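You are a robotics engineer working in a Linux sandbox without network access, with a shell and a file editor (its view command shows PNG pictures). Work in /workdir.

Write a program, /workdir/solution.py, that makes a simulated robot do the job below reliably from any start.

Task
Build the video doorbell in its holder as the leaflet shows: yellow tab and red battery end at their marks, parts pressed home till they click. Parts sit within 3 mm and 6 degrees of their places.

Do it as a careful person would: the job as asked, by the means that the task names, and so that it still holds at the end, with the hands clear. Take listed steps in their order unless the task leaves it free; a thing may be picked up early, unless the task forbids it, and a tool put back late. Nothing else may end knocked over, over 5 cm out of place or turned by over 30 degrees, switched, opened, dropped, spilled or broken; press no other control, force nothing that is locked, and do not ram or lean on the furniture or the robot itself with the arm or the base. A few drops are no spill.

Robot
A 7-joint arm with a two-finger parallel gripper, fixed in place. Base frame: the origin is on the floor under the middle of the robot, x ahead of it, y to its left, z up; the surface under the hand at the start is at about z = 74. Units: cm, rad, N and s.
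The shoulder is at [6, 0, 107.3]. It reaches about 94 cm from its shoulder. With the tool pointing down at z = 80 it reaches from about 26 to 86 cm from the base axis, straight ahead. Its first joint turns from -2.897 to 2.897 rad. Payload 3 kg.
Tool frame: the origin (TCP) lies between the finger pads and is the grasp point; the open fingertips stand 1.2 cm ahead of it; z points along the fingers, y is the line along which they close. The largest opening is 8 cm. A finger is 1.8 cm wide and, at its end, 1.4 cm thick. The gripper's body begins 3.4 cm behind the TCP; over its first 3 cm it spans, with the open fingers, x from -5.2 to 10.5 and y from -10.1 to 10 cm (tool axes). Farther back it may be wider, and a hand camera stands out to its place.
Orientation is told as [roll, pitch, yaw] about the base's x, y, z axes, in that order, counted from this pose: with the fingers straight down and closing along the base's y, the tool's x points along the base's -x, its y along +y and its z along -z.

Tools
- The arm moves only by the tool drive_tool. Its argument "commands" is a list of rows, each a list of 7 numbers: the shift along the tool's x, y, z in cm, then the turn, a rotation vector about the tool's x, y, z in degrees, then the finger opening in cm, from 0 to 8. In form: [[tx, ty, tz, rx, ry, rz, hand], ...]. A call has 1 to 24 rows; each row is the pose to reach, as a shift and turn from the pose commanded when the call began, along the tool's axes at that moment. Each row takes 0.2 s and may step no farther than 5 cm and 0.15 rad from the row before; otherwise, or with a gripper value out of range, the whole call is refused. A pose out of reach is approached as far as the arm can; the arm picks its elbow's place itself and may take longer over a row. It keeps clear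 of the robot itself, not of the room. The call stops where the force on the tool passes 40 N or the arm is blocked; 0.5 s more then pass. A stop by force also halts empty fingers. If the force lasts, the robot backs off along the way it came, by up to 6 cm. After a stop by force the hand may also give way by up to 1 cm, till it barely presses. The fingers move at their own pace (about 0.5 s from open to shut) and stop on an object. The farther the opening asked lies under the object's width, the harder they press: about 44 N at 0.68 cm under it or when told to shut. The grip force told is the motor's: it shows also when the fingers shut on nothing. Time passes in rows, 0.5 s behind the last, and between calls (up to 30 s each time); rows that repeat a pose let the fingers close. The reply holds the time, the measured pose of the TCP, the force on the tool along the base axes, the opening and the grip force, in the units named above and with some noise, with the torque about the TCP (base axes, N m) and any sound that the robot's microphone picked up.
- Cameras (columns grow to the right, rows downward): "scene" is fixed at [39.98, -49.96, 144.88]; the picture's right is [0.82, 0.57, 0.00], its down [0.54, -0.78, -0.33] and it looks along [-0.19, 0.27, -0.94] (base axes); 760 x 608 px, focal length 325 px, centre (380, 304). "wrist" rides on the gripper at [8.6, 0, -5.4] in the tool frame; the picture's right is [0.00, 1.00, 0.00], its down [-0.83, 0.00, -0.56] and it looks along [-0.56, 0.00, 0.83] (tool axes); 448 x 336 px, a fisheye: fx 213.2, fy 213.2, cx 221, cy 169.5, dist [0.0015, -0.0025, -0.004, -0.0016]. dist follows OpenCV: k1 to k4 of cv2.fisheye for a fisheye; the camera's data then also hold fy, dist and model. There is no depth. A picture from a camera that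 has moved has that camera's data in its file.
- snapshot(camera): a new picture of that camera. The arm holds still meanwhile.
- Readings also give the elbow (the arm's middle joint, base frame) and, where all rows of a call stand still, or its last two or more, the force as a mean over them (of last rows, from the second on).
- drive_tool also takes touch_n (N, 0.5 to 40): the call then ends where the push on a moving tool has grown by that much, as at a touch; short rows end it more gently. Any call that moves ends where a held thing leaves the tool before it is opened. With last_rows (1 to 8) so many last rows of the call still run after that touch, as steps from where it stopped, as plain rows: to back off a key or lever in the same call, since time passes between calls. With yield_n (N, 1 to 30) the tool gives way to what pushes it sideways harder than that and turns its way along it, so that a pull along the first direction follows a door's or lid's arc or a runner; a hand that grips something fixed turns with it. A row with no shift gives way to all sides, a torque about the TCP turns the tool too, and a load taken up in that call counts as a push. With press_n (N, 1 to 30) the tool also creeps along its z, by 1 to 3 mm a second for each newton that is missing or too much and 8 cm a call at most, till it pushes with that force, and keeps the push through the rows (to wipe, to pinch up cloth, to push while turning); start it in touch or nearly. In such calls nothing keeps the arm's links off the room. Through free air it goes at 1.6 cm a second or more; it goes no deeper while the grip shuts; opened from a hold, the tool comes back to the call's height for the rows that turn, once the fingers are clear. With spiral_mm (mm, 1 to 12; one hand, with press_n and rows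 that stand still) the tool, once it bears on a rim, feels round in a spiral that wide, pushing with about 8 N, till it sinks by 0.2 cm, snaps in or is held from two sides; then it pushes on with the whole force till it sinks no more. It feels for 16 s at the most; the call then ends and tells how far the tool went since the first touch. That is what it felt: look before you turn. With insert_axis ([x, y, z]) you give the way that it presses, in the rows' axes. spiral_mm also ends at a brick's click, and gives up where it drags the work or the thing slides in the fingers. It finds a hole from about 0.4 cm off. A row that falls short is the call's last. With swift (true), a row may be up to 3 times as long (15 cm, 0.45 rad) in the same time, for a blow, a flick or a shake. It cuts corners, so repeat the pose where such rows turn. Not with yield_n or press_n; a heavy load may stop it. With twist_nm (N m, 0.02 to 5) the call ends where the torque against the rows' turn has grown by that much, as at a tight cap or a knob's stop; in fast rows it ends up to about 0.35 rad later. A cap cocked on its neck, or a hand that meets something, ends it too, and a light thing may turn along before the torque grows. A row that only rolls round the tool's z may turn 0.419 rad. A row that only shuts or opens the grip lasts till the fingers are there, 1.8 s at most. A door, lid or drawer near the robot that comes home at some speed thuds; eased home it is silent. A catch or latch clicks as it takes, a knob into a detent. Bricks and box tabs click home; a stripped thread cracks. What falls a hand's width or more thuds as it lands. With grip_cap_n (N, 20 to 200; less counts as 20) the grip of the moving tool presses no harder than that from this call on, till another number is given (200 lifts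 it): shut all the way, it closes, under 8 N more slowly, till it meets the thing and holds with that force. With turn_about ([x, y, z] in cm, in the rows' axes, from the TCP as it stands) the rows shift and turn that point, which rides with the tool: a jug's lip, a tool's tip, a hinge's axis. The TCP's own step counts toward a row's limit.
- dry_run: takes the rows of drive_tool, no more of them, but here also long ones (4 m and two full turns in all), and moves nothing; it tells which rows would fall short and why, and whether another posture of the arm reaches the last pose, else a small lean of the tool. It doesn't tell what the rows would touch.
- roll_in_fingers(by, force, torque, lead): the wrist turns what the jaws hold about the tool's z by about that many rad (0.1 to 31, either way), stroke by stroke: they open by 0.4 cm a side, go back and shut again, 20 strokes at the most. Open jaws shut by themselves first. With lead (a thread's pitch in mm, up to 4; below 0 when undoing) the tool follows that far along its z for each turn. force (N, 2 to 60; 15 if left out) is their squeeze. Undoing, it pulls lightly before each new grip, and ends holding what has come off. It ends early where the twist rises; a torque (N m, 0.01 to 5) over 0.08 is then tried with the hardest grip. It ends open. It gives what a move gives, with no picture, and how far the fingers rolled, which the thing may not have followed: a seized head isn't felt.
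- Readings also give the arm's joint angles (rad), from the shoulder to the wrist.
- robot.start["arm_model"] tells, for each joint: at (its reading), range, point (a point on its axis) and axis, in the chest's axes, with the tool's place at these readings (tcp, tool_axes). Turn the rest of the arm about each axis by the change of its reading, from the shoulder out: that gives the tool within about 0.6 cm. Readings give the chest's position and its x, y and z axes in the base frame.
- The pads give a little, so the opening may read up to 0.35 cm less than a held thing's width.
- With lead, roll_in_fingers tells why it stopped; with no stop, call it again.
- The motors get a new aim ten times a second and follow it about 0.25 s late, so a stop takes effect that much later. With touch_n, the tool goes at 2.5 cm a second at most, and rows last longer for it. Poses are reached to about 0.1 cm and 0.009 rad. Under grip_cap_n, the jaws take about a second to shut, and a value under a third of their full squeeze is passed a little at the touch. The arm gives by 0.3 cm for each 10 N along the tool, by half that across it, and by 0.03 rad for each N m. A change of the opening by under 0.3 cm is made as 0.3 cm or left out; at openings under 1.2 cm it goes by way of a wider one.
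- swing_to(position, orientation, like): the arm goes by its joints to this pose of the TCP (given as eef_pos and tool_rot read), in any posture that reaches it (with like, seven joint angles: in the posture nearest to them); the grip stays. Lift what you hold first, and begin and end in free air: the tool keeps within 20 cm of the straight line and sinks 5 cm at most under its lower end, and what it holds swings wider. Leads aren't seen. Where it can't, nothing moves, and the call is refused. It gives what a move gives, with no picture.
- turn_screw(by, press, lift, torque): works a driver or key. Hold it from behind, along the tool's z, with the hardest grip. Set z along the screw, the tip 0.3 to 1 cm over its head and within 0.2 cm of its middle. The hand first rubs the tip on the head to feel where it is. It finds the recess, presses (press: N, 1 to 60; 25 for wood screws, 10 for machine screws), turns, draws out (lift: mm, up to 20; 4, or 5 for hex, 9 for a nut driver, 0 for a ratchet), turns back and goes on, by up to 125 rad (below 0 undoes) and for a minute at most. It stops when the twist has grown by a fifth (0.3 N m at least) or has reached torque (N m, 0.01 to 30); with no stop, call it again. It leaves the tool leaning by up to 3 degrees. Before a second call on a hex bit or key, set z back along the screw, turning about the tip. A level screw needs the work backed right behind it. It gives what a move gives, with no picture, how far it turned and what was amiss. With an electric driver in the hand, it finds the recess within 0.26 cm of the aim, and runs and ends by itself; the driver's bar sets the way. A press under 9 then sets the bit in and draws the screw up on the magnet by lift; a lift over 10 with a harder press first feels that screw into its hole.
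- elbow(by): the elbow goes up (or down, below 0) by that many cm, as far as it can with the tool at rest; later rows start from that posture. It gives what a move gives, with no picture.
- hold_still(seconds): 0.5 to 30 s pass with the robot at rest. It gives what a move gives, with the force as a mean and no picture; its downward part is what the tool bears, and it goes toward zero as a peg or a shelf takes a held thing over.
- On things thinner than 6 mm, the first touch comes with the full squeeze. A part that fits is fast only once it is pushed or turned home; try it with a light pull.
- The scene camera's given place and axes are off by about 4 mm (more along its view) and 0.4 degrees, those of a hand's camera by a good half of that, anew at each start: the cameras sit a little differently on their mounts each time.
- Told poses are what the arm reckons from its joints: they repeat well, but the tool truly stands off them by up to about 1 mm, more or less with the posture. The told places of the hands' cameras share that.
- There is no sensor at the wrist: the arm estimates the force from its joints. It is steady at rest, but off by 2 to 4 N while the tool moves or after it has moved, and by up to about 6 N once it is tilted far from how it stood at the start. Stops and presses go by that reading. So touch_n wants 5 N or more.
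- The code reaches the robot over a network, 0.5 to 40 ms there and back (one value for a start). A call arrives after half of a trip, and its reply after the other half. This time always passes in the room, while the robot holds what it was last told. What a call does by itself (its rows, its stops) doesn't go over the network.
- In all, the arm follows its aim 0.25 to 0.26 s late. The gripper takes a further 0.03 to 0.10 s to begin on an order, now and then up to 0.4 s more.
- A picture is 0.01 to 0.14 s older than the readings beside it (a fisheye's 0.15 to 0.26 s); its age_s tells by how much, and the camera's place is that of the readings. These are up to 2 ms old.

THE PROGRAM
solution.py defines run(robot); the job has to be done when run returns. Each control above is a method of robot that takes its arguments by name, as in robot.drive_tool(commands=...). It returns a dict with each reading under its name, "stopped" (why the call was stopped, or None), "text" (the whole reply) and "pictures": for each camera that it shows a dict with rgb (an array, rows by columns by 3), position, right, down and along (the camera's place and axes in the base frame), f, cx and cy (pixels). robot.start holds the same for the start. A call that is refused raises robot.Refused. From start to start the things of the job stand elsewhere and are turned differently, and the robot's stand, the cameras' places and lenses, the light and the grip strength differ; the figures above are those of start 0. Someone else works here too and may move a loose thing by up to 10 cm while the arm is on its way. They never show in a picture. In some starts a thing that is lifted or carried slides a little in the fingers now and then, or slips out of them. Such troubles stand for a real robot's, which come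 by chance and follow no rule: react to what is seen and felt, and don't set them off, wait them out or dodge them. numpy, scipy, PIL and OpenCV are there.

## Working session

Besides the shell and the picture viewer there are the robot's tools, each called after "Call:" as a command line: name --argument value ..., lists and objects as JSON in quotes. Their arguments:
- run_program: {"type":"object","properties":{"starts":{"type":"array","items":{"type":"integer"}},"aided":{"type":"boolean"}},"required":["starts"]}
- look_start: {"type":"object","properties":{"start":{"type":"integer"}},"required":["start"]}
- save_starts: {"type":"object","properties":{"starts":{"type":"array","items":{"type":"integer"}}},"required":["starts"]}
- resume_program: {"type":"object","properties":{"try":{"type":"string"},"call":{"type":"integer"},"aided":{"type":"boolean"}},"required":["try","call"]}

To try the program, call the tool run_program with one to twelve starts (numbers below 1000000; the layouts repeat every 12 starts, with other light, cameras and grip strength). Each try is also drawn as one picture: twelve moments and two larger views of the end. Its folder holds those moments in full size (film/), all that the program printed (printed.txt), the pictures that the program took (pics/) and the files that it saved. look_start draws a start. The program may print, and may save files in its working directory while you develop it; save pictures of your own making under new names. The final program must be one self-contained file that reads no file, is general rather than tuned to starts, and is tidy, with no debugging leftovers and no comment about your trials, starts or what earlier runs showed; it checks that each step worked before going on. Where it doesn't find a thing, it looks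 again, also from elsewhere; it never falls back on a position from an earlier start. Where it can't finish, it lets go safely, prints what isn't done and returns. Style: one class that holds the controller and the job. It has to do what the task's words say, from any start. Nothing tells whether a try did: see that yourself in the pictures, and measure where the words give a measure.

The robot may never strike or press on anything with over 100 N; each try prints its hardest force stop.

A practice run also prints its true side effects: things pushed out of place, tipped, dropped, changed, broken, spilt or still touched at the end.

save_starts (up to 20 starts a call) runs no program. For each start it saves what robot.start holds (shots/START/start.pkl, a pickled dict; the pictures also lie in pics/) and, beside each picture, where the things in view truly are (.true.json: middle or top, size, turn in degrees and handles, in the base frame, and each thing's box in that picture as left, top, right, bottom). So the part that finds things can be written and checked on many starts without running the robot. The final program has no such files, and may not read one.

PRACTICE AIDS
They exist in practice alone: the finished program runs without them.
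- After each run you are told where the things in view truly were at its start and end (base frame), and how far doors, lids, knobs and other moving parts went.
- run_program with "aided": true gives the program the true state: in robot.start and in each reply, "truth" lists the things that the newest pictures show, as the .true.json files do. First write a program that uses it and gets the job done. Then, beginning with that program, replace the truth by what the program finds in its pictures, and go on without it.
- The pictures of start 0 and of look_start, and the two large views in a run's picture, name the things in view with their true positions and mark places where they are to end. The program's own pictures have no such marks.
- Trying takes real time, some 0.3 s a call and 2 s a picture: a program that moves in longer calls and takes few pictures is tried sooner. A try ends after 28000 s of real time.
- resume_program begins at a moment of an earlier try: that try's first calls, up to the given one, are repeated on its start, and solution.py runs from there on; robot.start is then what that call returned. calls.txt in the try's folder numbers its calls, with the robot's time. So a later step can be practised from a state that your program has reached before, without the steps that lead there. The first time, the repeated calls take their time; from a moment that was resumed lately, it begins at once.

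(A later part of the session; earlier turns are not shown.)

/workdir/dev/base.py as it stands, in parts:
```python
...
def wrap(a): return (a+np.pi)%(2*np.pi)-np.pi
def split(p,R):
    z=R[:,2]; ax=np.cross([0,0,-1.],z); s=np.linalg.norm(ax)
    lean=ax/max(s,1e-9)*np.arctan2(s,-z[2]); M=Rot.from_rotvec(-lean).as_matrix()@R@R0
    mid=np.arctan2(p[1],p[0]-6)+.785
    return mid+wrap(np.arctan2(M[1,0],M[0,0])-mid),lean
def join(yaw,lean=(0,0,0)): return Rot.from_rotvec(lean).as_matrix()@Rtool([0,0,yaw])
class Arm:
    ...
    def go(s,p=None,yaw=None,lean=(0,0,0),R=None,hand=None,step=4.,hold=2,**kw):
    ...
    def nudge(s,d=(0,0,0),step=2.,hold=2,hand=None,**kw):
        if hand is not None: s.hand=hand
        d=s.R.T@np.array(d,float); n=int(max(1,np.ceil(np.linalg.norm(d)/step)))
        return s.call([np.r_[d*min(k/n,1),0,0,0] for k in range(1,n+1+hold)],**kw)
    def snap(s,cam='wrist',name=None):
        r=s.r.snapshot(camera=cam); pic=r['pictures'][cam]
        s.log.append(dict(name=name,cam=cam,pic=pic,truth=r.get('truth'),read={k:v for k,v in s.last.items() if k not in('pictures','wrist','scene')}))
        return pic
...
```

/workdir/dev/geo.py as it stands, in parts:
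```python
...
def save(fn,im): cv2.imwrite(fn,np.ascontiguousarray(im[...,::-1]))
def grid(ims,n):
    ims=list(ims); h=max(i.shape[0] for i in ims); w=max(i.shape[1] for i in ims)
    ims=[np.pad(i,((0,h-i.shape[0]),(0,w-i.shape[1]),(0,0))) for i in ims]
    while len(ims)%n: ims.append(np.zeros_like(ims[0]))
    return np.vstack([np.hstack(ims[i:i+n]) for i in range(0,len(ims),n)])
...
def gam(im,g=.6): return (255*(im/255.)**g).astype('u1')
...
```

Call:
run_program --starts '[1]' --aided true

```text
start 1: the program ran to its end; ended at 279 s after 191 calls; force stops 1, the hardest at 42 N; side effects: none; picture: runs/008_start1/film.png
truly, at the start (base frame, cm): doorbell board middle [61.0, 21.8, 75.5], turned 67.0 degrees; speaker middle [59.7, 31.2, 75.6], turned -26.0 degrees; light ring middle [75.7, -21.5, 75.2], turned -11.0 degrees; lens seal middle [57.7, -30.6, 75.6], turned 38.0 degrees; doorbell module middle [48.3, -0.7, 75.0], turned 48.0 degrees; battery middle [42.2, 27.6, 74.8], turned -134.0 degrees; bell button middle [39.5, -6.3, 74.9], turned 95.0 degrees; doorbell cover middle [64.4, -25.3, 76.0], turned -93.0 degrees; lens bezel middle [63.0, 14.9, 75.3], turned -104.0 degrees; kit tray middle [60.8, -26.5, 74.8], turned -90.0 degrees; doorbell shell middle [60.8, -2.0, 75.4], turned -90.0 degrees
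truly, at the end (base frame, cm): light ring middle [60.8, -6.3, 77.0], turned 75.0 degrees; bell button middle [60.8, -6.3, 77.3], turned -175.0 degrees; doorbell cover middle [60.8, -2.0, 76.9], turned -90.0 degrees; lens bezel middle [60.8, 2.2, 78.4], turned -13.0 degrees; doorbell shell middle [60.8, -2.0, 75.4], turned -90.0 degrees; leaflet middle [85.7, 9.5, 87.3], turned -88.0 degrees; kit tray middle [61.7, 22.0, 74.8], turned -90.0 degrees; kit tray middle [60.8, -26.5, 74.8], turned -90.0 degrees
2.05 g35  | 4.2 0.1 z2.4 y-175 t0
 up 4.18 -0.01 10.25 F[-1  0  1] o2.85 g0  | 4.2 -0.0 z2.4 y-175 t0
light ring
 grip 19.48 14.97 2.36 F[0 2 2] o2.77 g35  | 19.5 14.9 z0.1 y-12 t0
 over 4.17 0.04 6.62 F[-1  0  1] o2.77 g35  | 4.3 0.1 z4.3 y78 t0
 touch 4.16 0.09 6.35 F[-2  0  3] o2.77 g35 STOP | 4.3 0.1 z4.1 y78 t0
 push 4.16 -0.03 6.04 F[0 1 0] o2.77 g35  | 4.3 -0.0 z3.8 y78 t0
 push 4.16 -0.01 5.77 F[-1  2  1] o2.77 g35  | 4.3 -0.0 z3.5 y78 t0
 push 4.15 -0.02 5.45 F[0 0 2] o2.77 g35  | 4.3 -0.0 z3.2 y78 t0
 push 4.13 0.09 5.16 F[-1  1  0] o2.77 g35  | 4.3 0.1 z2.9 y78 t0
 push 4.13 0.09 4.87 F[-1  1  2] o2.77 g35  | 4.3 0.1 z2.6 y78 t0
 up 4.23 0.02 10.91 F[-1  0  0] o3.57 g0  | 4.3 0.1 z2.5 y76 t1
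lens seal
 grip 28.57 -3.10 2.71 F[0 2 0] o1.41 g19  | 28.5 -3.1 z0.8 y39 t0
 over -4.19 -0.02 6.53 F[-2  1  1] o1.41 g18  | -4.2 0.0 z4.6 y130 t0
 touch -4.19 0.03 5.65 F[-1  1  0] o1.41 g19 STOP | -4.2 0.0 z3.7 y130 t0
 push -4.20 0.05 5.64 F[-3  1  7] o1.41 g19  | -4.2 0.0 z3.7 y130 t0
 push -4.19 0.06 5.63 F[-4  3 14] o1.41 g19  | -4.2 0.0 z3.7 y130 t0
 push -4.23 0.08 5.60 F[-6  2 20] o1.41 g19  | -4.2 0.1 z3.7 y132 t1
 push -4.20 0.20 5.38 F[-3  2 22] o1.5 g23  | -4.2 0.2 z3.7 y134 t1
 push -4.22 0.28 4.98 F[ 2  2 18] o1.42 g18  | -4.2 0.2 z3.3 y135 t6
 up -4.16 -0.01 10.87 F[ 0  1 -1] o2.27 g1  | -4.2 0.0 z8.1 y135 t2
doorbell cover
 grip 23.24 3.58 3.05 F[-2  1  1] o4.93 g35  | 23.3 3.6 z0.8 y-93 t0
 over -0.03 0.00 6.36 F[-1  3  0] o4.93 g35  | 0.0 0.0 z4.1 y-90 t0
 touch 0.06 -0.00 4.48 F[-1  1  1] o4.93 g35 STOP | 0.1 -0.0 z2.1 y-90 t1
 push 0.06 0.01 4.37 F[-2  2  5] o4.93 g35  | 0.1 -0.0 z2.1 y-90 t1
 push 0.02 0.02 4.11 F[-1  2  6] o4.93 g35  | 0.1 -0.0 z1.8 y-90 t0
 push 0.02 0.03 4.09 F[-1  2 12] o4.93 g35  | 0.1 -0.0 z1.8 y-90 t0
 push 0.02 0.03 4.06 F[-4  2 19] o4.93 g35  | 0.1 0.1 z1.8 y-90 t0
   HEARD snap
 push -0.01 0.01 3.96 F[-6  2 25] o4.93 g35  | 0.0 0.0 z1.7 y-90 t0
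 up 0.03 -0.06 9.94 F[-1  1  0] o5.73 g0  | 0.0 0.0 z1.7 y-90 t0
lens bezel
 grip -16.86 2.21 2.43 F[0 1 1] o3.23 g35  | -16.9 1.9 z0.8 y-104 t2
 over -4.22 0.00 6.62 F[-1  0  2] o3.25 g35  | -4.0 0.0 z5.0 y-13 t2
 touch -4.34 0.05 5.57 F[-2  4  4] o3.23 g34 STOP | -4.1 0.1 z3.9 y-13 t2
 push -4.34 0.08 5.55 F[-3  4  7] o3.23 g35  | -4.1 0.1 z3.9 y-13 t1
 push -4.35 0.08 5.52 F[-3  4 13] o3.23 g35  | -4.1 0.1 z3.9 y-13 t1
   HEARD snap
 push -4.40 0.06 5.48 F[-9  6 19] o3.23 g35  | -4.1 0.1 z3.8 y-13 t1
 up -4.25 0.02 11.42 F[-1  1  0] o4.05 g0  | -4.2 0.0 z3.9 y-13 t0
```

```bash
cd /workdir; head -c 3300 runs/008_start1/printed.txt
```

```text
doorbell board
 grip -23.28 -0.06 2.18 F[-1  2  2] o3.58 g35  | -23.8 0.2 z0.8 y67 t0
 over -0.57 0.01 5.40 F[-1  0  0] o3.58 g35  | 0.0 0.0 z4.0 y-90 t0
 touch -0.61 0.02 3.34 F[-1  1  3] o3.58 g35 STOP | -0.1 0.0 z1.9 y-90 t0
 up -0.60 0.01 9.34 F[-2  1  0] o4.38 g0  | 0.0 0.0 z1.5 y-90 t0
 touch -0.62 -0.01 2.93 F[-2  1  3] o0.0 g27 STOP | 0.0 0.1 z1.5 y-90 t0
 press -0.64 0.09 2.89 F[-11   1  31] o0.0 g28  | 0.0 0.1 z1.5 y-90 t0
 push -0.62 0.17 2.93 F[-2  1  7] o0.02 g0 STOP | 0.0 0.1 z1.5 y-90 t0
 up -0.65 0.13 8.79 F[-1  2 -1] o0.0 g0  | 0.0 0.1 z1.5 y-90 t0
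doorbell module
 grip -1.29 -12.46 2.53 F[0 1 2] o1.31 g36  | -1.3 -12.4 z0.0 y48 t1
 over -4.17 -0.05 6.76 F[-1  1  1] o1.31 g35  | -4.2 0.0 z4.3 y-90 t1
 touch -4.16 0.06 4.31 F[-1  2  3] o1.31 g35 STOP | -4.2 0.1 z1.8 y-90 t1
 push -4.16 0.03 4.29 F[0 2 8] o1.31 g35  | -4.2 0.1 z1.8 y-90 t1
 push -4.17 0.08 4.26 F[-2  2 15] o1.31 g35  | -4.2 0.1 z1.8 y-90 t1
   HEARD snap
 push -4.17 0.09 4.17 F[-6  1 20] o1.31 g35  | -4.2 0.1 z1.7 y-90 t1
 up -4.17 -0.02 10.19 F[-1  1  1] o2.11 g0  | -4.2 0.0 z1.7 y-90 t0
battery
 grip -29.71 -18.54 2.02 F[-2  0  0] o3.1 g36  | -29.6 -18.7 z0.0 y-134 t0
 over -0.58 -0.01 6.19 F[ 0  1 -1] o3.1 g35  | -0.4 0.0 z4.2 y-90 t0
 touch -0.65 0.01 3.86 F[-1  1  0] o3.1 g35 STOP | -0.5 0.0 z1.8 y-90 t0
 push -0.65 0.04 3.83 F[-3  1  6] o3.1 g35  | -0.5 0.0 z1.8 y-90 t0
 push -0.65 0.09 3.82 F[-3  2 13] o3.1 g34  | -0.5 0.1 z1.8 y-90 t0
   HEARD snap
 push -0.67 0.09 3.73 F[-6  2 20] o3.1 g35  | -0.5 0.1 z1.7 y-90 t0
 up -0.64 0.03 9.74 F[-1  1  0] o3.9 g0  | -0.5 0.0 z1.7 y-90 t0
speaker
 grip -33.13 -0.83 2.88 F[0 2 4] o2.19 g36  | -33.3 -1.0 z0.8 y-27 t1
 over 2.04 -0.34 6.16 F[-2  0  2] o2.19 g35  | 1.8 -0.4 z4.0 y-91 t1
 touch 2.03 -0.26 4.29 F[-2  1  2] o2.19 g35 STOP | 1.8 -0.2 z2.2 y-91 t1
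 push 2.03 -0.23 4.28 F[-2  2  7] o2.19 g35  | 1.8 -0.2 z2.2 y-90 t1
 push 2.05 -0.22 4.27 F[-4  2 14] o2.19 g35  | 1.8 -0.2 z2.2 y-90 t1
 push 2.16 -0.19 4.16 F[-5  1 19] o2.19 g35  | 1.9 -0.2 z2.1 y-90 t5
 push 2.29 -0.15 4.01 F[-6 -1 23] o2.19 g35  | 1.9 -0.1 z1.9 y-90 t12
 push 2.41 -0.15 3.82 F[-9 -5 25] o2.19 g35  | 2.0 -0.1 z1.8 y-90 t18
 up 2.03 -0.29 9.80 F[-2  2  0] o2.99 g0  | 2.1 -0.3 z1.7 y-89 t51
bell button
 grip 4.30 -21.27 1.97 F[0 0 1] o2.05 g35  | 4.3 -21.3 z0.1 y95 t0
 over 4.21 -0.03 6.70 F[-1  2  1] o2.05 g36  | 4.2 -0.0 z4.8 y-175 t0
 touch 4.22 -0.00 4.43 F[-1  1  2] o2.05 g35 STOP | 4.2 -0.0 z2.5 y-175 t0
 push 4.22 0.09 4.40 F[-2  1  7] o2.05 g35  | 4.2 0.1 z2.5 y-175 t0
   HEARD snap
 push 4.22 0.06 4.27 F[-3  2 12] o2.05 g35  | 4.2 0.1 z2.4 y-175 t0
 up 4.18 -0.01 10.25 F[-1  0  1] o2.85 g0  | 4.2 -0.0 z2.4 y-175 t0
light ring
 grip 19.48 14.97 2.36 F[0 2 2] o2.77 g35  | 19.5 14.9 z0.1 y-12 t0
 over 4.17 0.04 6.62 F[-1  0  1] o2.77 g35  | 4.3 0.1 z4.3 y78 t0
 touch 4.16 0.09 6.35 F[-2  0  3] o2.77 g35 STOP | 4.3 0.1 z4.1 y78 t0
 push 4.16 -0.03 6.04 F[0 1 0] o2.77 g35  | 4.3 -0.0 z3.8 y78 t0
 push 4.16 -0.01 5.77 F[-1  2  1] o2.77 g35  | 4.3 -0.0 z3.5 y78 t0
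 push 4.15 -0.02 5.45 F[0 0 2] o2.77 g35  | 4.3 -0.0 z3.2 y78 t0
 push 4.13 0.09 5.16 F[-1  1  0] o2.77 g35  | 4.3 0.1 z2.9 y78 t0
 push 4.13 0.09 4.87 F[-1  1  2] o2.77 g35  | 4.3 0.1 z2.6 y78 t0
 up 4.23 0.02 10.91 F[-1  0  0] o3.57 g0  | 4.3 0.1 z2.5 y76 t1
lens seal
 grip 28
```

```bash
cd /workdir/dev; python3 -c "
from geo import *
L={l['name']:l['pic'] for l in pickle.load(open('../runs/008_start1/log.pkl','rb'))}
N=['doorbell board_over','doorbell module_over','battery_over','speaker_over','bell button_over','light ring_over','lens seal_over','doorbell cover_over','lens bezel_over','speaker_after','lens seal_after','lens bezel_after']
save('../v/b.png',grid([gam(L[n]['rgb'])[::-1,::-1][:260] for n in N],4))
"
```

```text
(no output)
```

View /workdir/v/b.png

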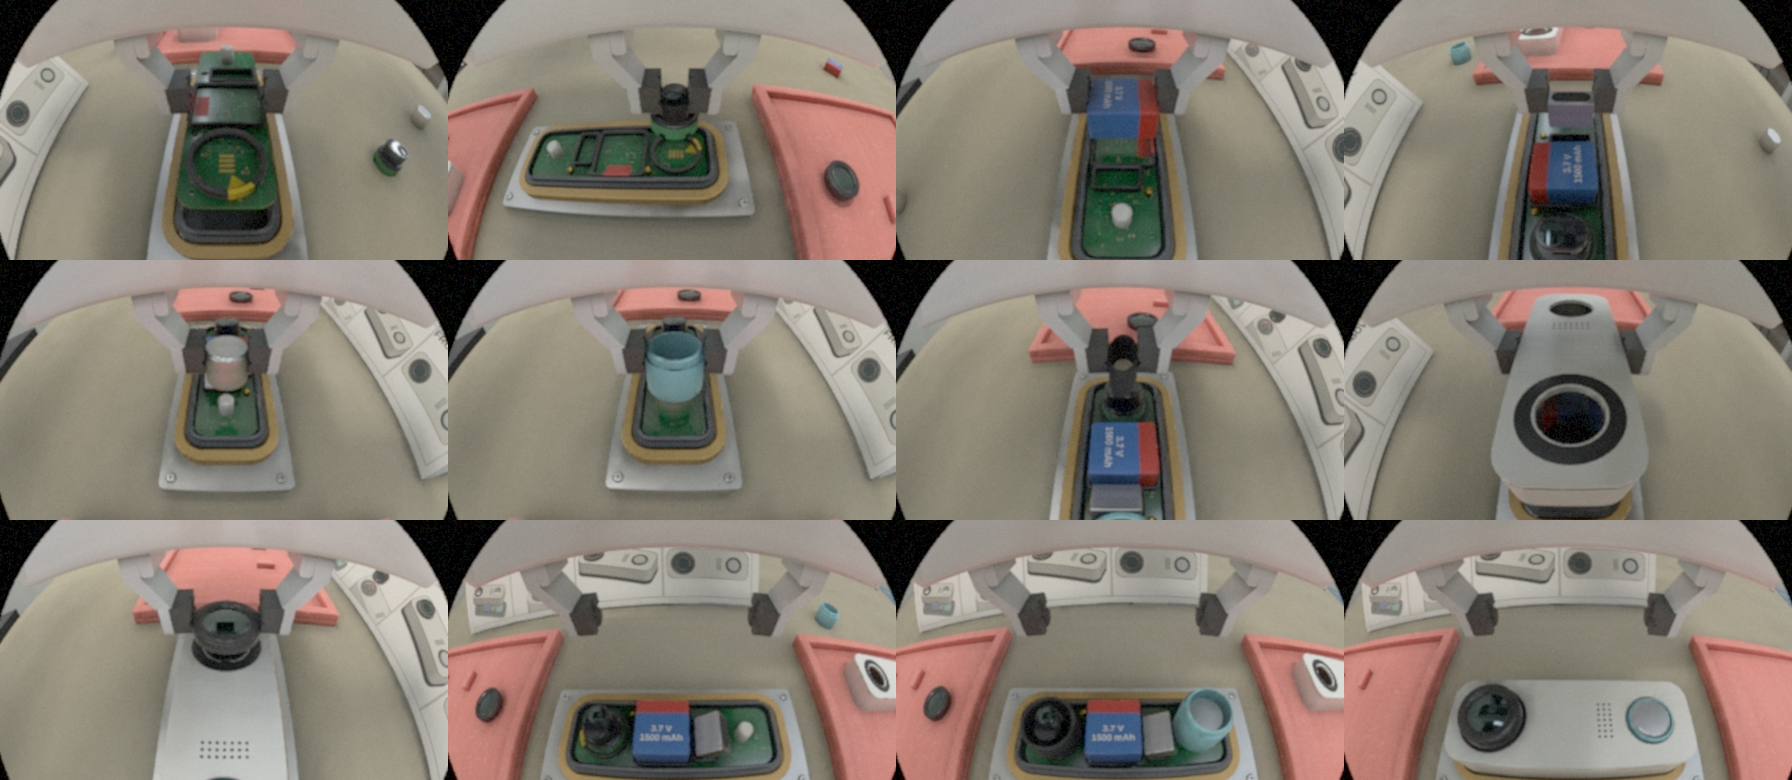

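```bash
cd /workdir; cat > dev/e2.py <<'EOF'
def run(robot):
    a=Arm(robot)
    T={t['name']:t for t in robot.start['truth']}
    S=np.array([60.8,-2.0,74]); sy=-np.pi/2
    ex=np.array([np.cos(sy),np.sin(sy),0]); ey=np.array([-ex[1],ex[0],0]); E=np.array([ex,ey,[0,0,1]])
    def tt(n):
        for t in a.last.get('truth',[]):
            if t['name']==n: return t
    def tr(n):
        t=tt(n)
        if t:
            d=np.array(t['centre'])-S
            return f"| {d@ex:.1f} {d@ey:.1f} z{t['foot_top_z'][0]-74:.1f} y{t['yaw']:.0f} t{t['tilt']}"
    def say(tag,n):
        l=a.last; d=a.p-S
        print(f" {tag} {d@ex:.2f} {d@ey:.2f} {d[2]:.2f} F{l['force'][2]:.0f} o{l['opening']} g{l['grasp_force']:.0f}",'STOP' if l['stopped'] else '',tr(n))
    jobs=[('doorbell board',(0,0),np.pi/2,.25,-.6,5.2,1.5,2.2),('doorbell module',(-4.2,0),0,1.35,0,3.5,1.7,2.2),('battery',(-.6,0),np.pi/2,.8,0,4.5,1.7,2.2),
      ('speaker',(1.9,-.33),np.pi/2,.8,.2,3.6,1.7,2.3),('bell button',(4.2,0),None,.8,0,3.6,2.4,2.9),('light ring',(4.2,0),None,1.2,0,4.2,1.7,4.3),('lens seal',(-4.2,0),None,.9,0,4.4,2.1,3.0),
      ('doorbell cover',(0,0),np.pi/2,1.0,0,6.5,1.7,2.3),('lens bezel',(-4.2,0),None,.5,0,4.6,3.8,4.2)]
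    for n,seat,gd,tip,gx,op,zs,zr in jobs:
        print(n)
        t=T[n]; c=np.array(t['centre']); py=np.radians(t['yaw']); foot=t['foot_top_z'][0]
        if gd is None: yaw=0; y2=np.pi/2
        else:
            yaw=py+gd-np.pi/2; y2=sy+gd-np.pi/2
            if abs(wrap(yaw))>np.pi/2+.2: yaw+=np.pi; y2+=np.pi
        p=np.r_[c[:2]+gx*np.array([np.cos(py),np.sin(py)]),foot+tip+1.2]
        a.go([p[0],p[1],84],yaw,hand=op); a.snap(name=n+'_pre')
        a.go(p,yaw,step=2,touch_n=8)
        a.nudge(hand=2.9 if 'seal' in n else 0,grip_cap_n=20 if 'seal' in n else 45,hold=7); say('grip',n); a.snap(name=n+'_grip')
        a.nudge([0,0,8]); a.snap(name=n+'_held')
        q=S+ex*(seat[0]+gx)+ey*seat[1]+[0,0,zs+tip+1.2]
        a.go([q[0],q[1],85],y2); 
        a.go(q+[0,0,2.9 if n!='lens bezel' else 1.2],y2,step=2); a.snap(name=n+'_over'); say('over',n)
        offs=[]
        for k in range(6):
            a.go(q+[k*.037,-k*.053,2.9+k*.017],y2); offs.append(np.array(tt(n)['centre'])-a.p)
        off=np.mean(offs,0); off[2]=-(tip+1.2); print(' off',np.round(E@off,2))
        base=S+ex*seat[0]+ey*seat[1]-off; mid=np.zeros(3)
        if 'seal' in n: a.go(base+[0,0,4],y2)
        for ax in (1,0):
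            res=[];good=[]
            for d in (0,.07,.14,.21,.3,-.07,-.14,-.21,-.3):
                if res and d!=-.07 and d*res[-1][0]>0 and res[-1][2]>zr-.25 and res[-1][0]!=0 and good: continue
                a.go(base+mid+E[ax]*d+[0,0,zr+.3],y2)
                a.go(base+mid+E[ax]*d+[0,0,max(zs+.15,zr-.9)],y2,step=.15,touch_n=5,hold=0)
                w=E@(a.p+off-S); res.append((d,w[ax],w[2]))
                if w[2]<zr-.25: good.append(d)
                a.nudge([0,0,zr+.3-w[2]],hold=1)
            print(' ','xy'[ax],' '.join(f'{r[1]:.2f}:{r[2]:.2f}' for r in sorted(res)),tr(n))
            if good: mid=mid+E[ax]*(max(good)+min(good))/2
        a.go(base+mid+[0,0,zr+.3],y2)
        a.go(base+mid+[0,0,zs-.6],y2,step=.2,touch_n=6); say('touch',n)
        if n!='doorbell board' and 'seal' not in n:
          for k in range(12):
            a.nudge([0,0,-.2])
            if a.last['force'][2]>28 or a.last['stopped'] or a.last.get('heard'): break
          say('push',n)
          a.nudge([0,0,a.last['force'][2]/25])
        a.snap(name=n+'_in')
        a.nudge(hand=a.last['opening']+.8,hold=3)
        a.nudge([0,0,6]); say('up',n)
        a.go(S+[4,0,8],0,hand=8); a.snap(name=n+'_after')
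    a.save()
EOF
cat dev/base.py dev/e2.py > solution.py
```

```text
(no output)
```

Call:
run_program --starts '[1]' --aided true

```text
start 1: the program ran to its end; ended at 777 s after 607 calls; force stops 0; side effects: none; picture: runs/009_start1/film.png
truly, at the start (base frame, cm): doorbell board middle [61.0, 21.8, 75.5], turned 67.0 degrees; speaker middle [59.7, 31.2, 75.6], turned -26.0 degrees; light ring middle [75.7, -21.5, 75.2], turned -11.0 degrees; lens seal middle [57.7, -30.6, 75.6], turned 38.0 degrees; doorbell module middle [48.3, -0.7, 75.0], turned 48.0 degrees; battery middle [42.2, 27.6, 74.8], turned -134.0 degrees; bell button middle [39.5, -6.3, 74.9], turned 95.0 degrees; doorbell cover middle [64.4, -25.3, 76.0], turned -93.0 degrees; lens bezel middle [63.0, 14.9, 75.3], turned -104.0 degrees; kit tray middle [60.8, -26.5, 74.8], turned -90.0 degrees; doorbell shell middle [60.8, -2.0, 75.4], turned -90.0 degrees
truly, at the end (base frame, cm): light ring middle [60.8, -6.1, 76.9], turned 77.0 degrees; lens seal middle [58.1, -30.9, 75.6], turned 56.0 degrees; bell button middle [60.8, -6.2, 77.3], turned -175.0 degrees; doorbell cover middle [60.8, -2.0, 76.9], turned -90.0 degrees; lens bezel middle [60.8, 2.2, 78.4], turned -13.0 degrees; doorbell shell middle [60.8, -2.0, 75.4], turned -90.0 degrees; leaflet middle [85.7, 9.5, 87.3], turned -88.0 degrees; kit tray middle [61.9, 22.2, 74.8], turned -89.0 degrees; kit tray middle [60.8, -26.5, 74.8], turned -90.0 degrees
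.48 4.38:2.64 4.38:2.55 4.54:2.68 | 4.1 -0.1 z3.2 y-175 t0
 touch 4.25 -0.09 4.38 F3 o2.05 g35 STOP | 4.2 -0.1 z2.5 y-175 t0
   HEARD snap
 push 4.29 -0.04 4.26 F13 o2.05 g35  | 4.3 -0.0 z2.4 y-175 t0
 up 4.23 -0.16 10.27 F-1 o2.85 g0  | 4.3 -0.1 z2.4 y-175 t0
light ring
 grip 19.46 14.96 2.48 F1 o2.77 g35  | 19.4 14.8 z0.1 y-12 t0
 over 4.18 0.01 6.97 F-1 o2.77 g35  | 4.3 -0.0 z4.6 y78 t0
 off [ 0.09 -0.03 -2.4 ]
  y -0.25:4.04 -0.24:3.38 -0.12:3.34 -0.07:3.43 -0.01:4.08 0.12:4.21 0.13:4.15 0.15:4.23 0.34:4.28 | 4.2 -0.3 z4.7 y78 t0
  x 4.18:4.06 4.24:3.37 4.25:3.44 4.29:3.42 4.44:4.16 | 4.1 -0.2 z4.6 y77 t0
 touch 4.19 -0.17 4.05 F3 o2.75 g35 STOP | 4.3 -0.2 z1.7 y77 t0
 push 4.19 -0.03 3.94 F30 o2.75 g34  | 4.3 -0.0 z1.7 y77 t0
 up 4.23 -0.19 9.90 F0 o3.55 g0  | 4.2 -0.2 z1.7 y77 t0
lens seal
 grip 28.61 -3.08 2.88 F1 o2.91 g1  | 28.6 -3.1 z0.8 y39 t0
 over -4.17 -0.03 7.10 F1 o2.88 g0  | 28.9 -2.7 z0.8 y56 t0
 off [32.96 -2.79 -2.1 ]
  y -0.33:2.21 -0.24:2.27 -0.14:2.28 -0.09:2.31 -0.03:2.19 0.05:2.25 0.20:2.24 0.21:2.16 0.30:2.35 | 28.9 -2.7 z0.8 y56 t0
  x -4.50:2.22 -4.40:2.26 -4.28:2.24 -4.27:2.33 -4.14:2.23 -4.12:2.31 -3.99:2.22 -4.07:2.23 -3.85:2.20 | 28.9 -2.7 z0.8 y56 t0
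 touch -37.18 2.80 3.57 F1 o2.88 g0  | 28.9 -2.7 z0.8 y56 t0
 up -37.18 2.77 9.59 F1 o3.68 g0  | 28.9 -2.7 z0.8 y56 t0
doorbell cover
 grip 23.34 3.61 3.00 F-0 o4.93 g35  | 23.3 3.6 z0.8 y-93 t0
 over 0.09 0.01 6.77 F1 o4.93 g35  | 0.0 0.0 z4.5 y-90 t0
 off [-0.07 -0.01 -2.2 ]
  y -0.30:2.11 -0.10:1.93 -0.10:1.91 -0.05:1.86 0.02:1.87 0.09:1.93 0.05:1.85 0.30:2.08 | 0.1 -0.3 z2.6 y-90 t0
  x -0.13:2.01 -0.16:2.00 -0.11:1.87 -0.07:1.85 -0.02:1.85 0.07:1.86 0.20:2.07 | -0.3 0.0 z2.6 y-90 t0
 touch -0.04 -0.04 4.05 F2 o4.93 g35 STOP | -0.1 0.0 z1.8 y-90 t0
   HEARD snap
 push -0.01 0.01 3.92 F22 o4.93 g35  | 0.0 0.0 z1.7 y-90 t0
 up -0.00 -0.03 9.95 F1 o5.73 g0  | 0.0 0.0 z1.7 y-90 t0
lens bezel
 grip -16.85 2.22 2.51 F2 o3.23 g35  | -16.9 2.2 z0.8 y-103 t0
 over -4.17 -0.02 6.74 F1 o3.23 g35  | -4.2 0.0 z5.0 y-13 t0
 off [-0.02 -0.03 -1.7 ]
  y -0.33:4.13 -0.17:4.02 -0.10:4.04 -0.13:3.99 0.02:4.01 0.06:4.00 0.09:4.00 0.25:4.15 0.27:4.13 | -4.2 -0.3 z4.4 y-13 t0
  x -4.48:4.13 -4.49:4.15 -4.31:3.99 -4.26:4.00 -4.16:3.99 -4.12:4.01 -4.07:4.03 -3.98:4.20 -3.92:4.14 | -4.5 0.0 z4.5 y-13 t0
 touch -4.18 0.06 5.68 F2 o3.23 g35 STOP | -4.2 0.1 z4.0 y-13 t0
   HEARD snap
 push -4.21 0.04 5.54 F21 o3.23 g35  | -4.2 0.1 z3.8 y-13 t0
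 up -4.21 0.00 11.49 F0 o4.03 g0  | -4.2 0.0 z3.9 y-13 t0
```

```bash
cd /workdir; head -c 2600 runs/009_start1/printed.txt
```

```text
doorbell board
 grip -23.27 -0.08 2.24 F-0 o3.58 g35  | -23.8 0.2 z0.8 y67 t0
 over -0.62 -0.06 5.89 F-0 o3.58 g35  | -0.1 0.0 z4.4 y-90 t0
 off [ 0.52  0.04 -1.45]
  y -0.20:2.13 -0.07:1.88 -0.05:1.86 0.02:1.89 0.07:1.89 0.15:1.90 0.22:2.07 | 0.1 -0.2 z2.5 y-90 t0
  x -0.34:2.10 -0.12:1.88 -0.14:1.88 -0.05:1.88 0.02:1.88 0.09:1.88 0.16:2.06 | -0.3 0.0 z2.5 y-90 t0
 touch -0.55 -0.07 3.35 F1 o3.58 g34 STOP | -0.0 -0.1 z1.9 y-90 t0
 up -0.57 -0.06 9.30 F-0 o4.38 g0  | -0.0 -0.1 z1.5 y-90 t0
doorbell module
 grip -1.29 -12.58 2.59 F1 o1.31 g35  | -1.3 -12.5 z0.0 y48 t0
 over -4.18 -0.05 7.12 F1 o1.31 g36  | -4.2 -0.1 z4.5 y-90 t0
 off [-0.04 -0.08 -2.55]
  y -0.12:1.96 -0.03:1.88 0.01:1.90 0.14:2.04 | -4.2 -0.1 z2.4 y-90 t0
  x -4.29:2.13 -4.25:1.86 -4.14:2.06 | -4.3 -0.1 z2.5 y-90 t0
 touch -4.15 0.01 4.41 F2 o1.31 g34 STOP | -4.2 0.0 z1.8 y-91 t0
   HEARD snap
 push -4.20 0.17 4.26 F17 o1.31 g35  | -4.2 0.1 z1.7 y-91 t0
 up -4.21 0.03 10.22 F0 o2.11 g0  | -4.2 0.0 z1.7 y-91 t0
battery
 grip -29.61 -18.62 1.98 F0 o3.1 g35  | -29.6 -18.7 z0.0 y-134 t0
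 over -0.60 0.03 6.51 F0 o3.1 g34  | -0.6 0.0 z4.5 y-90 t0
 off [ 0.04  0.02 -2.  ]
  y -0.05:2.08 0.05:1.90 0.08:1.87 0.13:1.87 0.16:1.99 | -0.6 -0.1 z2.5 y-90 t0
  x -0.63:2.08 -0.58:1.88 -0.48:1.91 -0.38:2.06 | -0.7 0.1 z2.5 y-90 t0
 touch -0.64 0.05 3.82 F2 o3.1 g35 STOP | -0.6 0.0 z1.8 y-90 t0
   HEARD snap
 push -0.63 0.09 3.70 F16 o3.1 g35  | -0.6 0.1 z1.7 y-90 t0
 up -0.56 -0.01 9.69 F0 o3.9 g0  | -0.6 0.0 z1.7 y-90 t0
speaker
 grip -33.12 -0.82 2.93 F3 o2.19 g35  | -33.3 -1.1 z0.8 y-26 t1
 over 2.07 -0.36 6.61 F1 o2.19 g35  | 1.8 -0.4 z4.5 y-91 t1
 off [-0.29 -0.01 -2.  ]
  y -0.37:2.30 -0.35:1.87 -0.25:1.78 -0.17:1.80 -0.09:2.27 | 1.9 -0.3 z2.5 y-90 t0
  x 1.86:2.32 1.85:1.87 1.96:1.90 2.04:1.84 2.16:2.33 | 1.9 -0.2 z2.4 y-91 t0
 touch 2.26 -0.22 3.80 F2 o2.19 g36 STOP | 2.0 -0.2 z1.7 y-90 t1
 push 2.28 -0.22 3.54 F28 o2.19 g35  | 2.0 -0.2 z1.7 y-90 t0
 up 2.27 -0.24 9.51 F0 o2.99 g0  | 2.0 -0.3 z1.7 y-90 t0
bell button
 grip 4.33 -21.27 1.94 F2 o2.05 g35  | 4.3 -21.3 z0.1 y95 t0
 over 4.30 -0.00 7.32 F-1 o2.05 g35  | 4.3 -0.0 z5.5 y-175 t1
 off [ 0.02 -0.   -2.  ]
  y -0.22:2.56 -0.24:2.59 -0.07:2.54 -0.07:2.58 0.01:2.66 0.07:2.62 0.17:2.66 | 4.2 -0.3 z3.3 y-175 t0
  x 4.13:2.65 4.20:2.58 4.21:2.48 4.38:2.64 4.38:2.55 4.54:2.68 | 4.1 -0.1 z3.2 y-175 t0
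 touch 4.25 -0.09 4.38 F3 o2.05 g35 STOP | 4.2 -0.1 z2.5 y-175 t0
   HEARD snap
 push 4.29 -0.04 4.26 F13 o2.05 g35  | 4.3 -0.0 z2.4 y-175 t0
 up 4.23 -0.16 10.27 F-1 o2.85 g0  | 4.3 -0.1 z2.4 y-175 t0
light ring
 grip 19.46 14.96 2.48 F1 o2.77 g35  
```

```bash
cd /workdir; cat > dev/e3.py <<'EOF'
def run(robot):
    a=Arm(robot)
    T={t['name']:t for t in robot.start['truth']}
    S=np.array([60.8,-2.0,74]); sy=-np.pi/2
    ex=np.array([np.cos(sy),np.sin(sy),0]); ey=np.array([-ex[1],ex[0],0]); E=np.array([ex,ey,[0,0,1]])
    def tt(n):
        for t in a.last.get('truth',[]):
            if t['name']==n: return t
    def tr(n):
        t=tt(n)
        if t:
            d=np.array(t['centre'])-S
            return f"| {d@ex:.1f} {d@ey:.1f} z{t['foot_top_z'][0]-74:.1f} y{t['yaw']:.0f} t{t['tilt']} {t['size']}"
    def say(tag,n):
        l=a.last; d=a.p-S
        print(f" {tag} {d@ex:.2f} {d@ey:.2f} {d[2]:.2f} F{l['force'][2]:.0f} o{l['opening']} g{l['grasp_force']:.1f}",'STOP' if l['stopped'] else '',tr(n))
    def fine(q,yaw):
        a.go(q,yaw); out=[]
        for k in range(3):
            e=q-a.p; out.append(np.round(e*100).astype(int)); 
            if np.linalg.norm(e[:2])<.03: break
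            a.go(q,yaw,hold=1)
        print('  fine',*out,np.round(split(a.p,a.R)[1],3),round(wrap(split(a.p,a.R)[0]-yaw),3))
    jobs=[('doorbell board',(0,0),np.pi/2,.25,-.6,5.2,1.5,2.2),('doorbell module',(-4.2,0),0,1.35,0,3.5,1.7,2.2),('lens seal',(-4.2,0),None,.9,0,4.4,2.1,3.8),
      ('speaker',(1.95,-.3),np.pi/2,.8,.2,3.6,1.7,2.3)]
    for n,seat,gd,tip,gx,op,zs,zr in jobs:
        print(n)
        t=T[n]; c=np.array(t['centre']); py=np.radians(t['yaw']); foot=t['foot_top_z'][0]
        if gd is None: yaw=0; y2=np.pi/2
        else:
            yaw=py+gd-np.pi/2; y2=sy+gd-np.pi/2
            if abs(wrap(yaw))>np.pi/2+.2: yaw+=np.pi; y2+=np.pi
        p=np.r_[c[:2]+gx*np.array([np.cos(py),np.sin(py)]),foot+tip+1.2]
        a.go([p[0],p[1],84],yaw,hand=op); a.snap(name=n+'_pre')
        fine(p,yaw)
        if 'seal' in n:
            for o in (3.3,2.9,2.6,2.3,2.0,1.7):
                a.nudge(hand=o,hold=4); say('grip',n)
            a.nudge(hand=3.6,hold=4); say('open',n)
            a.nudge(hand=2.7,hold=6); say('grip',n)
        else: a.nudge(hand=0,grip_cap_n=45,hold=7); say('grip',n)
        a.nudge([0,0,8]); a.snap(name=n+'_held'); say('held',n)
        q=S+ex*(seat[0]+gx)+ey*seat[1]+[0,0,zs+tip+1.2]
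        a.go([q[0],q[1],85],y2); a.go(q+[0,0,2.9],y2); a.snap(name=n+'_over'); say('over',n)
        if n=='speaker':
            for d in ((.25,0),(0,.3),(-.2,-.2)):
                fine(q+[0,0,zr-zs+.2]+ex*d[0]+ey*d[1],y2); a.nudge([0,0,-.6],step=.15,touch_n=5,hold=0); say('touch',n)
                t0=a.last['time']; a.nudge(hold=3,press_n=10,spiral_mm=4); say('spiral',n); print(a.last['time']-t0,{k:v for k,v in a.last.items() if k not in robot.start and 'joints' not in k})
                a.nudge([0,0,1.5])
        fine(q+[0,0,zr-zs+.2],y2)
        a.nudge([0,0,zs-zr-.7],step=.2,touch_n=6,hold=0); say('touch',n)
        if n!='doorbell board' and 'seal' not in n:
            t0=a.last['time']; a.nudge(hold=12,press_n=26); say('press',n); print(a.last['time']-t0,{k:v for k,v in a.last.items() if k not in robot.start and 'joints' not in k})
            a.nudge([0,0,a.last['force'][2]/25])
        a.snap(name=n+'_in')
        a.nudge(hand=a.last['opening']+1.2,hold=3); say('open',n)
        a.nudge([0,0,6]); say('up',n)
        a.go(S+[4,0,8],0,hand=8); a.snap(name=n+'_after')
    a.save()
EOF
cat dev/base.py dev/e3.py > solution.py
```

```text
(no output)
```

Call:
run_program --starts '[1]' --aided true

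```text
start 1: the program ran to its end; ended at 171 s after 105 calls; force stops 0; side effects: none; picture: runs/010_start1/film.png
truly, at the start (base frame, cm): doorbell board middle [61.0, 21.8, 75.5], turned 67.0 degrees; speaker middle [59.7, 31.2, 75.6], turned -26.0 degrees; light ring middle [75.7, -21.5, 75.2], turned -11.0 degrees; lens seal middle [57.7, -30.6, 75.6], turned 38.0 degrees; doorbell module middle [48.3, -0.7, 75.0], turned 48.0 degrees; battery middle [42.2, 27.6, 74.8], turned -134.0 degrees; bell button middle [39.5, -6.3, 74.9], turned 95.0 degrees; doorbell cover middle [64.4, -25.3, 76.0], turned -93.0 degrees; lens bezel middle [63.0, 14.9, 75.3], turned -104.0 degrees; kit tray middle [60.8, -26.5, 74.8], turned -90.0 degrees; doorbell shell middle [60.8, -2.0, 75.4], turned -90.0 degrees
truly, at the end (base frame, cm): doorbell board middle [60.8, -2.1, 76.2], turned -90.0 degrees; speaker middle [60.5, -4.0, 76.5], turned -90.0 degrees; light ring middle [75.7, -21.5, 75.2], turned -11.0 degrees; lens seal middle [57.7, -30.5, 75.6], turned 45.0 degrees; doorbell module middle [60.8, 2.1, 76.7], turned -89.0 degrees; battery middle [42.2, 27.6, 74.8], turned -134.0 degrees; bell button middle [39.5, -6.3, 74.9], turned 95.0 degrees; doorbell cover middle [64.4, -25.3, 76.0], turned -93.0 degrees; lens bezel middle [63.0, 14.7, 75.3], turned -104.0 degrees; doorbell shell middle [60.8, -2.0, 75.4], turned -90.0 degrees; leaflet middle [85.7, 9.5, 87.3], turned -88.0 degrees; kit tray middle [61.9, 22.0, 74.8], turned -89.0 degrees; kit tray middle [60.8, -26.5, 74.8], turned -90.0 degrees
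-0.01 7.04 F0 o2.66 g0.0  | 28.5 -3.1 z0.8 y45 t0 [3.2, 3.2, 1.7]
  fine [-2 13  0] [  0 -11  -1] [ 1 -1  0] [0.005 0.    0.   ] 0.0
 touch -4.13 0.00 4.01 F0 o2.66 g0.0 STOP | 28.5 -3.1 z0.8 y45 t0 [3.2, 3.2, 1.7]
 open -4.13 0.01 4.01 F0 o3.86 g0.1  | 28.5 -3.1 z0.8 y45 t0 [3.2, 3.2, 1.7]
 up -4.16 0.00 10.02 F0 o3.86 g0.1  | 28.5 -3.1 z0.8 y45 t0 [3.2, 3.2, 1.7]
speaker
  fine [ 3  1 -9] [ 3  0 -8] [ 0.002 -0.001  0.   ] -0.003
 grip -33.14 -0.87 2.96 F6 o2.18 g34.8  | -33.2 -1.0 z0.8 y-26 t2 [1.1, 2.3, 1.6]
 held -33.17 -0.91 10.71 F-1 o2.18 g35.0  | -33.2 -1.1 z8.5 y-26 t2 [1.1, 2.3, 1.6]
 over 2.09 -0.23 6.55 F1 o2.18 g34.6  | 1.9 -0.2 z4.3 y-90 t2 [1.1, 2.3, 1.6]
  fine [ 9  3 -2] [-7  3 -1] [ 2 -7 -2] [-0.002 -0.002 -0.   ] 0.004
 touch 2.44 -0.32 4.40 F1 o2.18 g34.8 STOP | 2.3 -0.3 z2.2 y-89 t2 [1.1, 2.3, 1.6]
 spiral 1.98 -0.32 3.85 F1 o2.18 g35.1 STOP | 1.8 -0.3 z1.7 y-89 t2 [1.1, 2.3, 1.6]
5.799999999999997 {'mean force': [-0.87, 0.64, 8.22], 'the tool went since the first touch': [-0.07, 0.45, -0.52], 'stopped in row 4': 'it sank and bears again, or is held from two sides; the commanded pose is now the measured one'}
  fine [-3  0 -4] [-3  0 -5] [5 1 7] [ 0.005 -0.003  0.   ] 0.006
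 touch 2.14 0.05 4.38 F1 o2.18 g35.0 STOP | 1.9 -0.0 z2.2 y-89 t2 [1.1, 2.3, 1.6]
 spiral 2.06 -0.30 3.86 F2 o2.18 g34.7 STOP | 1.9 -0.3 z1.7 y-88 t2 [1.1, 2.3, 1.6]
14.399999999999991 {'mean force': [-0.24, 2.47, 8.37], 'the tool went since the first touch': [-0.4, 0.08, -0.53], 'stopped in row 4': 'it sank and bears again, or is held from two sides; the commanded pose is now the measured one'}
  fine [ 4 -2  4] [-6  0 -6] [ 4 -1  5] [-0.    -0.007 -0.   ] -0.007
 touch 1.93 -0.43 4.36 F1 o2.18 g35.1 STOP | 1.8 -0.4 z2.2 y-90 t2 [1.1, 2.3, 1.6]
 spiral 1.96 -0.20 3.86 F2 o2.18 g35.2 STOP | 1.8 -0.2 z1.7 y-90 t2 [1.1, 2.3, 1.6]
9.299999999999983 {'mean force': [-1.02, 1.22, 8.11], 'the tool went since the first touch': [0.23, 0.02, -0.45], 'stopped in row 4': 'it sank and bears again, or is held from two sides; the commanded pose is now the measured one'}
  fine [-1  0 -5] [ 0.004 -0.     0.   ] -0.0
 touch 2.19 -0.30 3.86 F1 o2.18 g35.0 STOP | 2.0 -0.3 z1.7 y-90 t2 [1.1, 2.3, 1.6]
 press 2.18 -0.22 3.85 F26 o2.18 g34.6  | 2.0 -0.2 z1.7 y-90 t2 [1.1, 2.3, 1.6]
3.0999999999999943 {'mean force': [-7.72, 3.39, 24.22]}
 open 2.16 -0.35 3.76 F0 o3.38 g0.1  | 2.0 -0.3 z1.7 y-90 t0 [1.1, 2.3, 1.6]
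 up 2.17 -0.28 9.73 F-0 o3.38 g0.0  | 2.0 -0.3 z1.7 y-90 t0 [1.1, 2.3, 1.6]
```

```bash
cd /workdir; head -c 2700 runs/010_start1/printed.txt
```

```text
doorbell board
  fine [ 0 -2 -4] [-0.002 -0.005 -0.   ] 0.001
 grip -23.30 -0.01 2.29 F2 o3.58 g35.2  | -23.8 0.2 z0.8 y67 t0 [12.2, 3.8, 1.4]
 held -23.28 -0.05 10.26 F0 o3.58 g34.5  | -23.8 0.2 z8.7 y67 t0 [12.2, 3.8, 1.4]
 over -0.59 -0.05 5.81 F1 o3.58 g35.1  | -0.1 0.0 z4.3 y-90 t0 [12.2, 3.8, 1.4]
  fine [ 2  1 -2] [0.007 0.004 0.   ] 0.004
 touch -0.56 0.02 3.36 F1 o3.58 g34.7 STOP | -0.1 0.0 z1.7 y-89 t1 [12.2, 3.8, 1.4]
 open -0.56 0.02 3.36 F1 o4.78 g0.2  | 0.0 0.0 z1.5 y-90 t0 [12.2, 3.8, 1.4]
 up -0.56 0.01 9.33 F1 o4.78 g0.1  | 0.0 0.0 z1.5 y-90 t0 [12.2, 3.8, 1.4]
doorbell module
  fine [4 4 1] [-6 -2  2] [ 7 -3  1] [-0.002 -0.001 -0.   ] -0.004
 grip -1.25 -12.50 2.51 F0 o1.31 g36.0  | -1.3 -12.5 z0.0 y48 t0 [2.5, 2.5, 2.0]
 held -1.29 -12.47 10.60 F-0 o1.31 g34.9  | -1.3 -12.5 z8.1 y48 t0 [2.5, 2.5, 2.0]
 over -4.19 -0.02 7.18 F0 o1.31 g34.8  | -4.2 0.0 z4.6 y-90 t0 [2.5, 2.5, 2.0]
  fine [ 2 -1  3] [-0.     0.001  0.   ] 0.004
 touch -4.17 -0.01 4.35 F1 o1.31 g34.5 STOP | -4.2 0.0 z1.8 y-90 t0 [2.5, 2.5, 2.0]
   HEARD snap
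 press -4.21 0.18 4.14 F25 o1.31 g34.5  | -4.2 0.2 z1.7 y-90 t1 [2.5, 2.5, 2.0]
3.1000000000000014 {'mean force': [-7.71, 0.71, 23.42], 'heard': 'snap'}
 open -4.26 0.05 4.19 F-0 o2.51 g0.0  | -4.3 0.0 z1.7 y-90 t0 [2.5, 2.5, 2.0]
 up -4.23 0.04 10.06 F-0 o2.51 g0.2  | -4.3 0.0 z1.7 y-90 t0 [2.5, 2.5, 2.0]
lens seal
  fine [ 1  1 -5] [-0.    -0.002 -0.   ] -0.002
 grip 28.60 -3.10 2.95 F0 o3.26 g0.1  | 28.6 -3.1 z0.8 y38 t0 [3.2, 3.2, 1.7]
 grip 28.61 -3.10 2.96 F1 o2.9 g1.7  | 28.6 -3.1 z0.8 y39 t0 [3.2, 3.2, 1.7]
 grip 28.60 -3.10 2.99 F1 o2.66 g1.5  | 28.6 -3.1 z0.8 y42 t0 [3.2, 3.2, 1.7]
 grip 28.59 -3.10 2.92 F1 o2.18 g2.5  | 28.6 -3.1 z0.8 y44 t0 [3.2, 3.2, 1.7]
 grip 28.59 -3.10 2.93 F1 o1.98 g4.1  | 28.6 -3.1 z0.8 y45 t0 [3.2, 3.2, 1.7]
 grip 28.59 -3.10 2.93 F1 o1.55 g3.9  | 28.6 -3.1 z0.8 y45 t0 [3.2, 3.2, 1.7]
 open 28.59 -3.10 2.93 F1 o3.55 g0.0  | 28.6 -3.1 z0.8 y45 t0 [3.2, 3.2, 1.7]
 grip 28.59 -3.10 2.94 F1 o2.77 g4.0  | 28.6 -3.1 z0.8 y45 t0 [3.2, 3.2, 1.7]
 held 28.52 -3.14 9.48 F-0 o2.7 g1.8 STOP | 28.5 -3.1 z6.8 y45 t1 [3.2, 3.2, 1.7]
 over -4.23 -0.01 7.04 F0 o2.66 g0.0  | 28.5 -3.1 z0.8 y45 t0 [3.2, 3.2, 1.7]
  fine [-2 13  0] [  0 -11  -1] [ 1 -1  0] [0.005 0.    0.   ] 0.0
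 touch -4.13 0.00 4.01 F0 o2.66 g0.0 STOP | 28.5 -3.1 z0.8 y45 t0 [3.2, 3.2, 1.7]
 open -4.13 0.01 4.01 F0 o3.86 g0.1  | 28.5 -3.1 z0.8 y45 t0 [3.2, 3.2, 1.7]
 up -4.16 0.00 10.02 F0 o3.86 g0.1  | 28.5 -3.1 z0.8 y45 t0 [3.2, 3.2, 1.7]
speaker
  fine [ 3  1 -9] [ 3  0 -8] [ 0.002 -0.001  0.   ] -0.003
 grip -33.14 -0.87 2.96 F6 o2.18 g34.8  | -33.2 -1.0 z0.8 y-26 t2 [1.1, 2.3, 1.6]
 held -33.17 -0.91 10.71 F-1 o2.18 g35.0  | 
```

```bash
cd /workdir; python3 - <<'EOF'
import pickle
for l in pickle.load(open('runs/008_start1/log.pkl','rb')):
    if l['name']=='lens seal_after': print([t for t in l['truth'] if 'seal' in t['name']])
EOF
grep -n snapshot runs/010_start1/calls.txt | sed -n 8,13p
cat > dev/e4.py <<'EOF'
def run(robot):
    a=Arm(robot)
    S=np.array([60.8,-2.0,74]); sy=-np.pi/2; n='lens seal'
    ex=np.array([np.cos(sy),np.sin(sy),0]); ey=np.array([-ex[1],ex[0],0]); E=np.array([ex,ey,[0,0,1]])
    def tt(n):
        for t in a.last.get('truth',[]):
            if t['name']==n: return t
    def tr(n):
        t=tt(n)
        if t:
            d=np.array(t['centre'])-S
            return f"| {d@ex:.1f} {d@ey:.1f} z{t['foot_top_z'][0]-74:.1f} y{t['yaw']:.0f} t{t['tilt']} {t['size']}"
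    def say(tag):
        l=a.last; d=a.p-S
        print(f" {tag} {d@ex:.2f} {d@ey:.2f} {d[2]:.2f} F{l['force'][2]:.0f} o{l['opening']} g{l['grasp_force']:.1f}",'STOP' if l['stopped'] else '',tr(n))
    a.go([57.7,-30.6,83],0,hand=4.4); a.snap()
    for o in (2.4,2.0,1.7):
        c=np.array(tt(n)['centre']); a.go([c[0],c[1],74.8+.9+1.2],0,hand=4.4)
        a.nudge(hand=o,hold=6); say('grip'); a.nudge([0,0,1.],step=.5); say('lift'); a.snap(name=f'o{o}')
        a.nudge([0,6,0],step=2,hold=1);a.nudge([0,-6,0],step=2,hold=10); say('later')
        a.nudge([0,0,-.9]); a.nudge(hand=4.4,hold=3); say('open')
    a.nudge([0,0,3]); c=np.array(tt(n)['centre'])
    a.go([c[0],c[1]+1.35,79],0,hand=1.2); a.go([c[0],c[1]+1.35,74.8+1.1+1.2],0,step=.4,touch_n=5); say('down')
    a.nudge(hand=0,hold=6,grip_cap_n=20); say('wall'); a.nudge([0,0,6]); say('lift'); a.snap(name='wall')
    off=np.mean([np.array(tt(n)['centre'])-a.nudge([.03,.03,0])['eef_pos'] for k in range(3)],0); print(off)
    q=S-4.2*ex-off; q[2]=74+3.9+1.1+1.2
    a.go(q+[0,0,4],0); a.go(q,0); say('over'); a.snap(name='over')
    a.nudge([0,0,-2],step=.2,touch_n=5,hold=0); say('touch'); a.snap(name='in')
    a.nudge(hand=.8,hold=5); say('open'); a.nudge([0,0,4]); say('up')
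    a.go(S+[4,0,8],0,hand=8); a.snap(name='after')
    a.save()
EOF
cat dev/base.py dev/e4.py > solution.py
```

```text
[{'name': 'lens seal', 'centre': [60.7, 2.1, 76.9], 'size': [3.2, 3.2, 1.7], 'yaw': 132.0, 'tilt': 0, 'foot_top_z': [76.1, 77.8]}]
30:30 43.8 s snapshot
35:35 50.7 s snapshot
40:40 60.4 s snapshot
42:42 62.9 s snapshot
53:53 80.0 s snapshot
56:56 84.4 s snapshot
```

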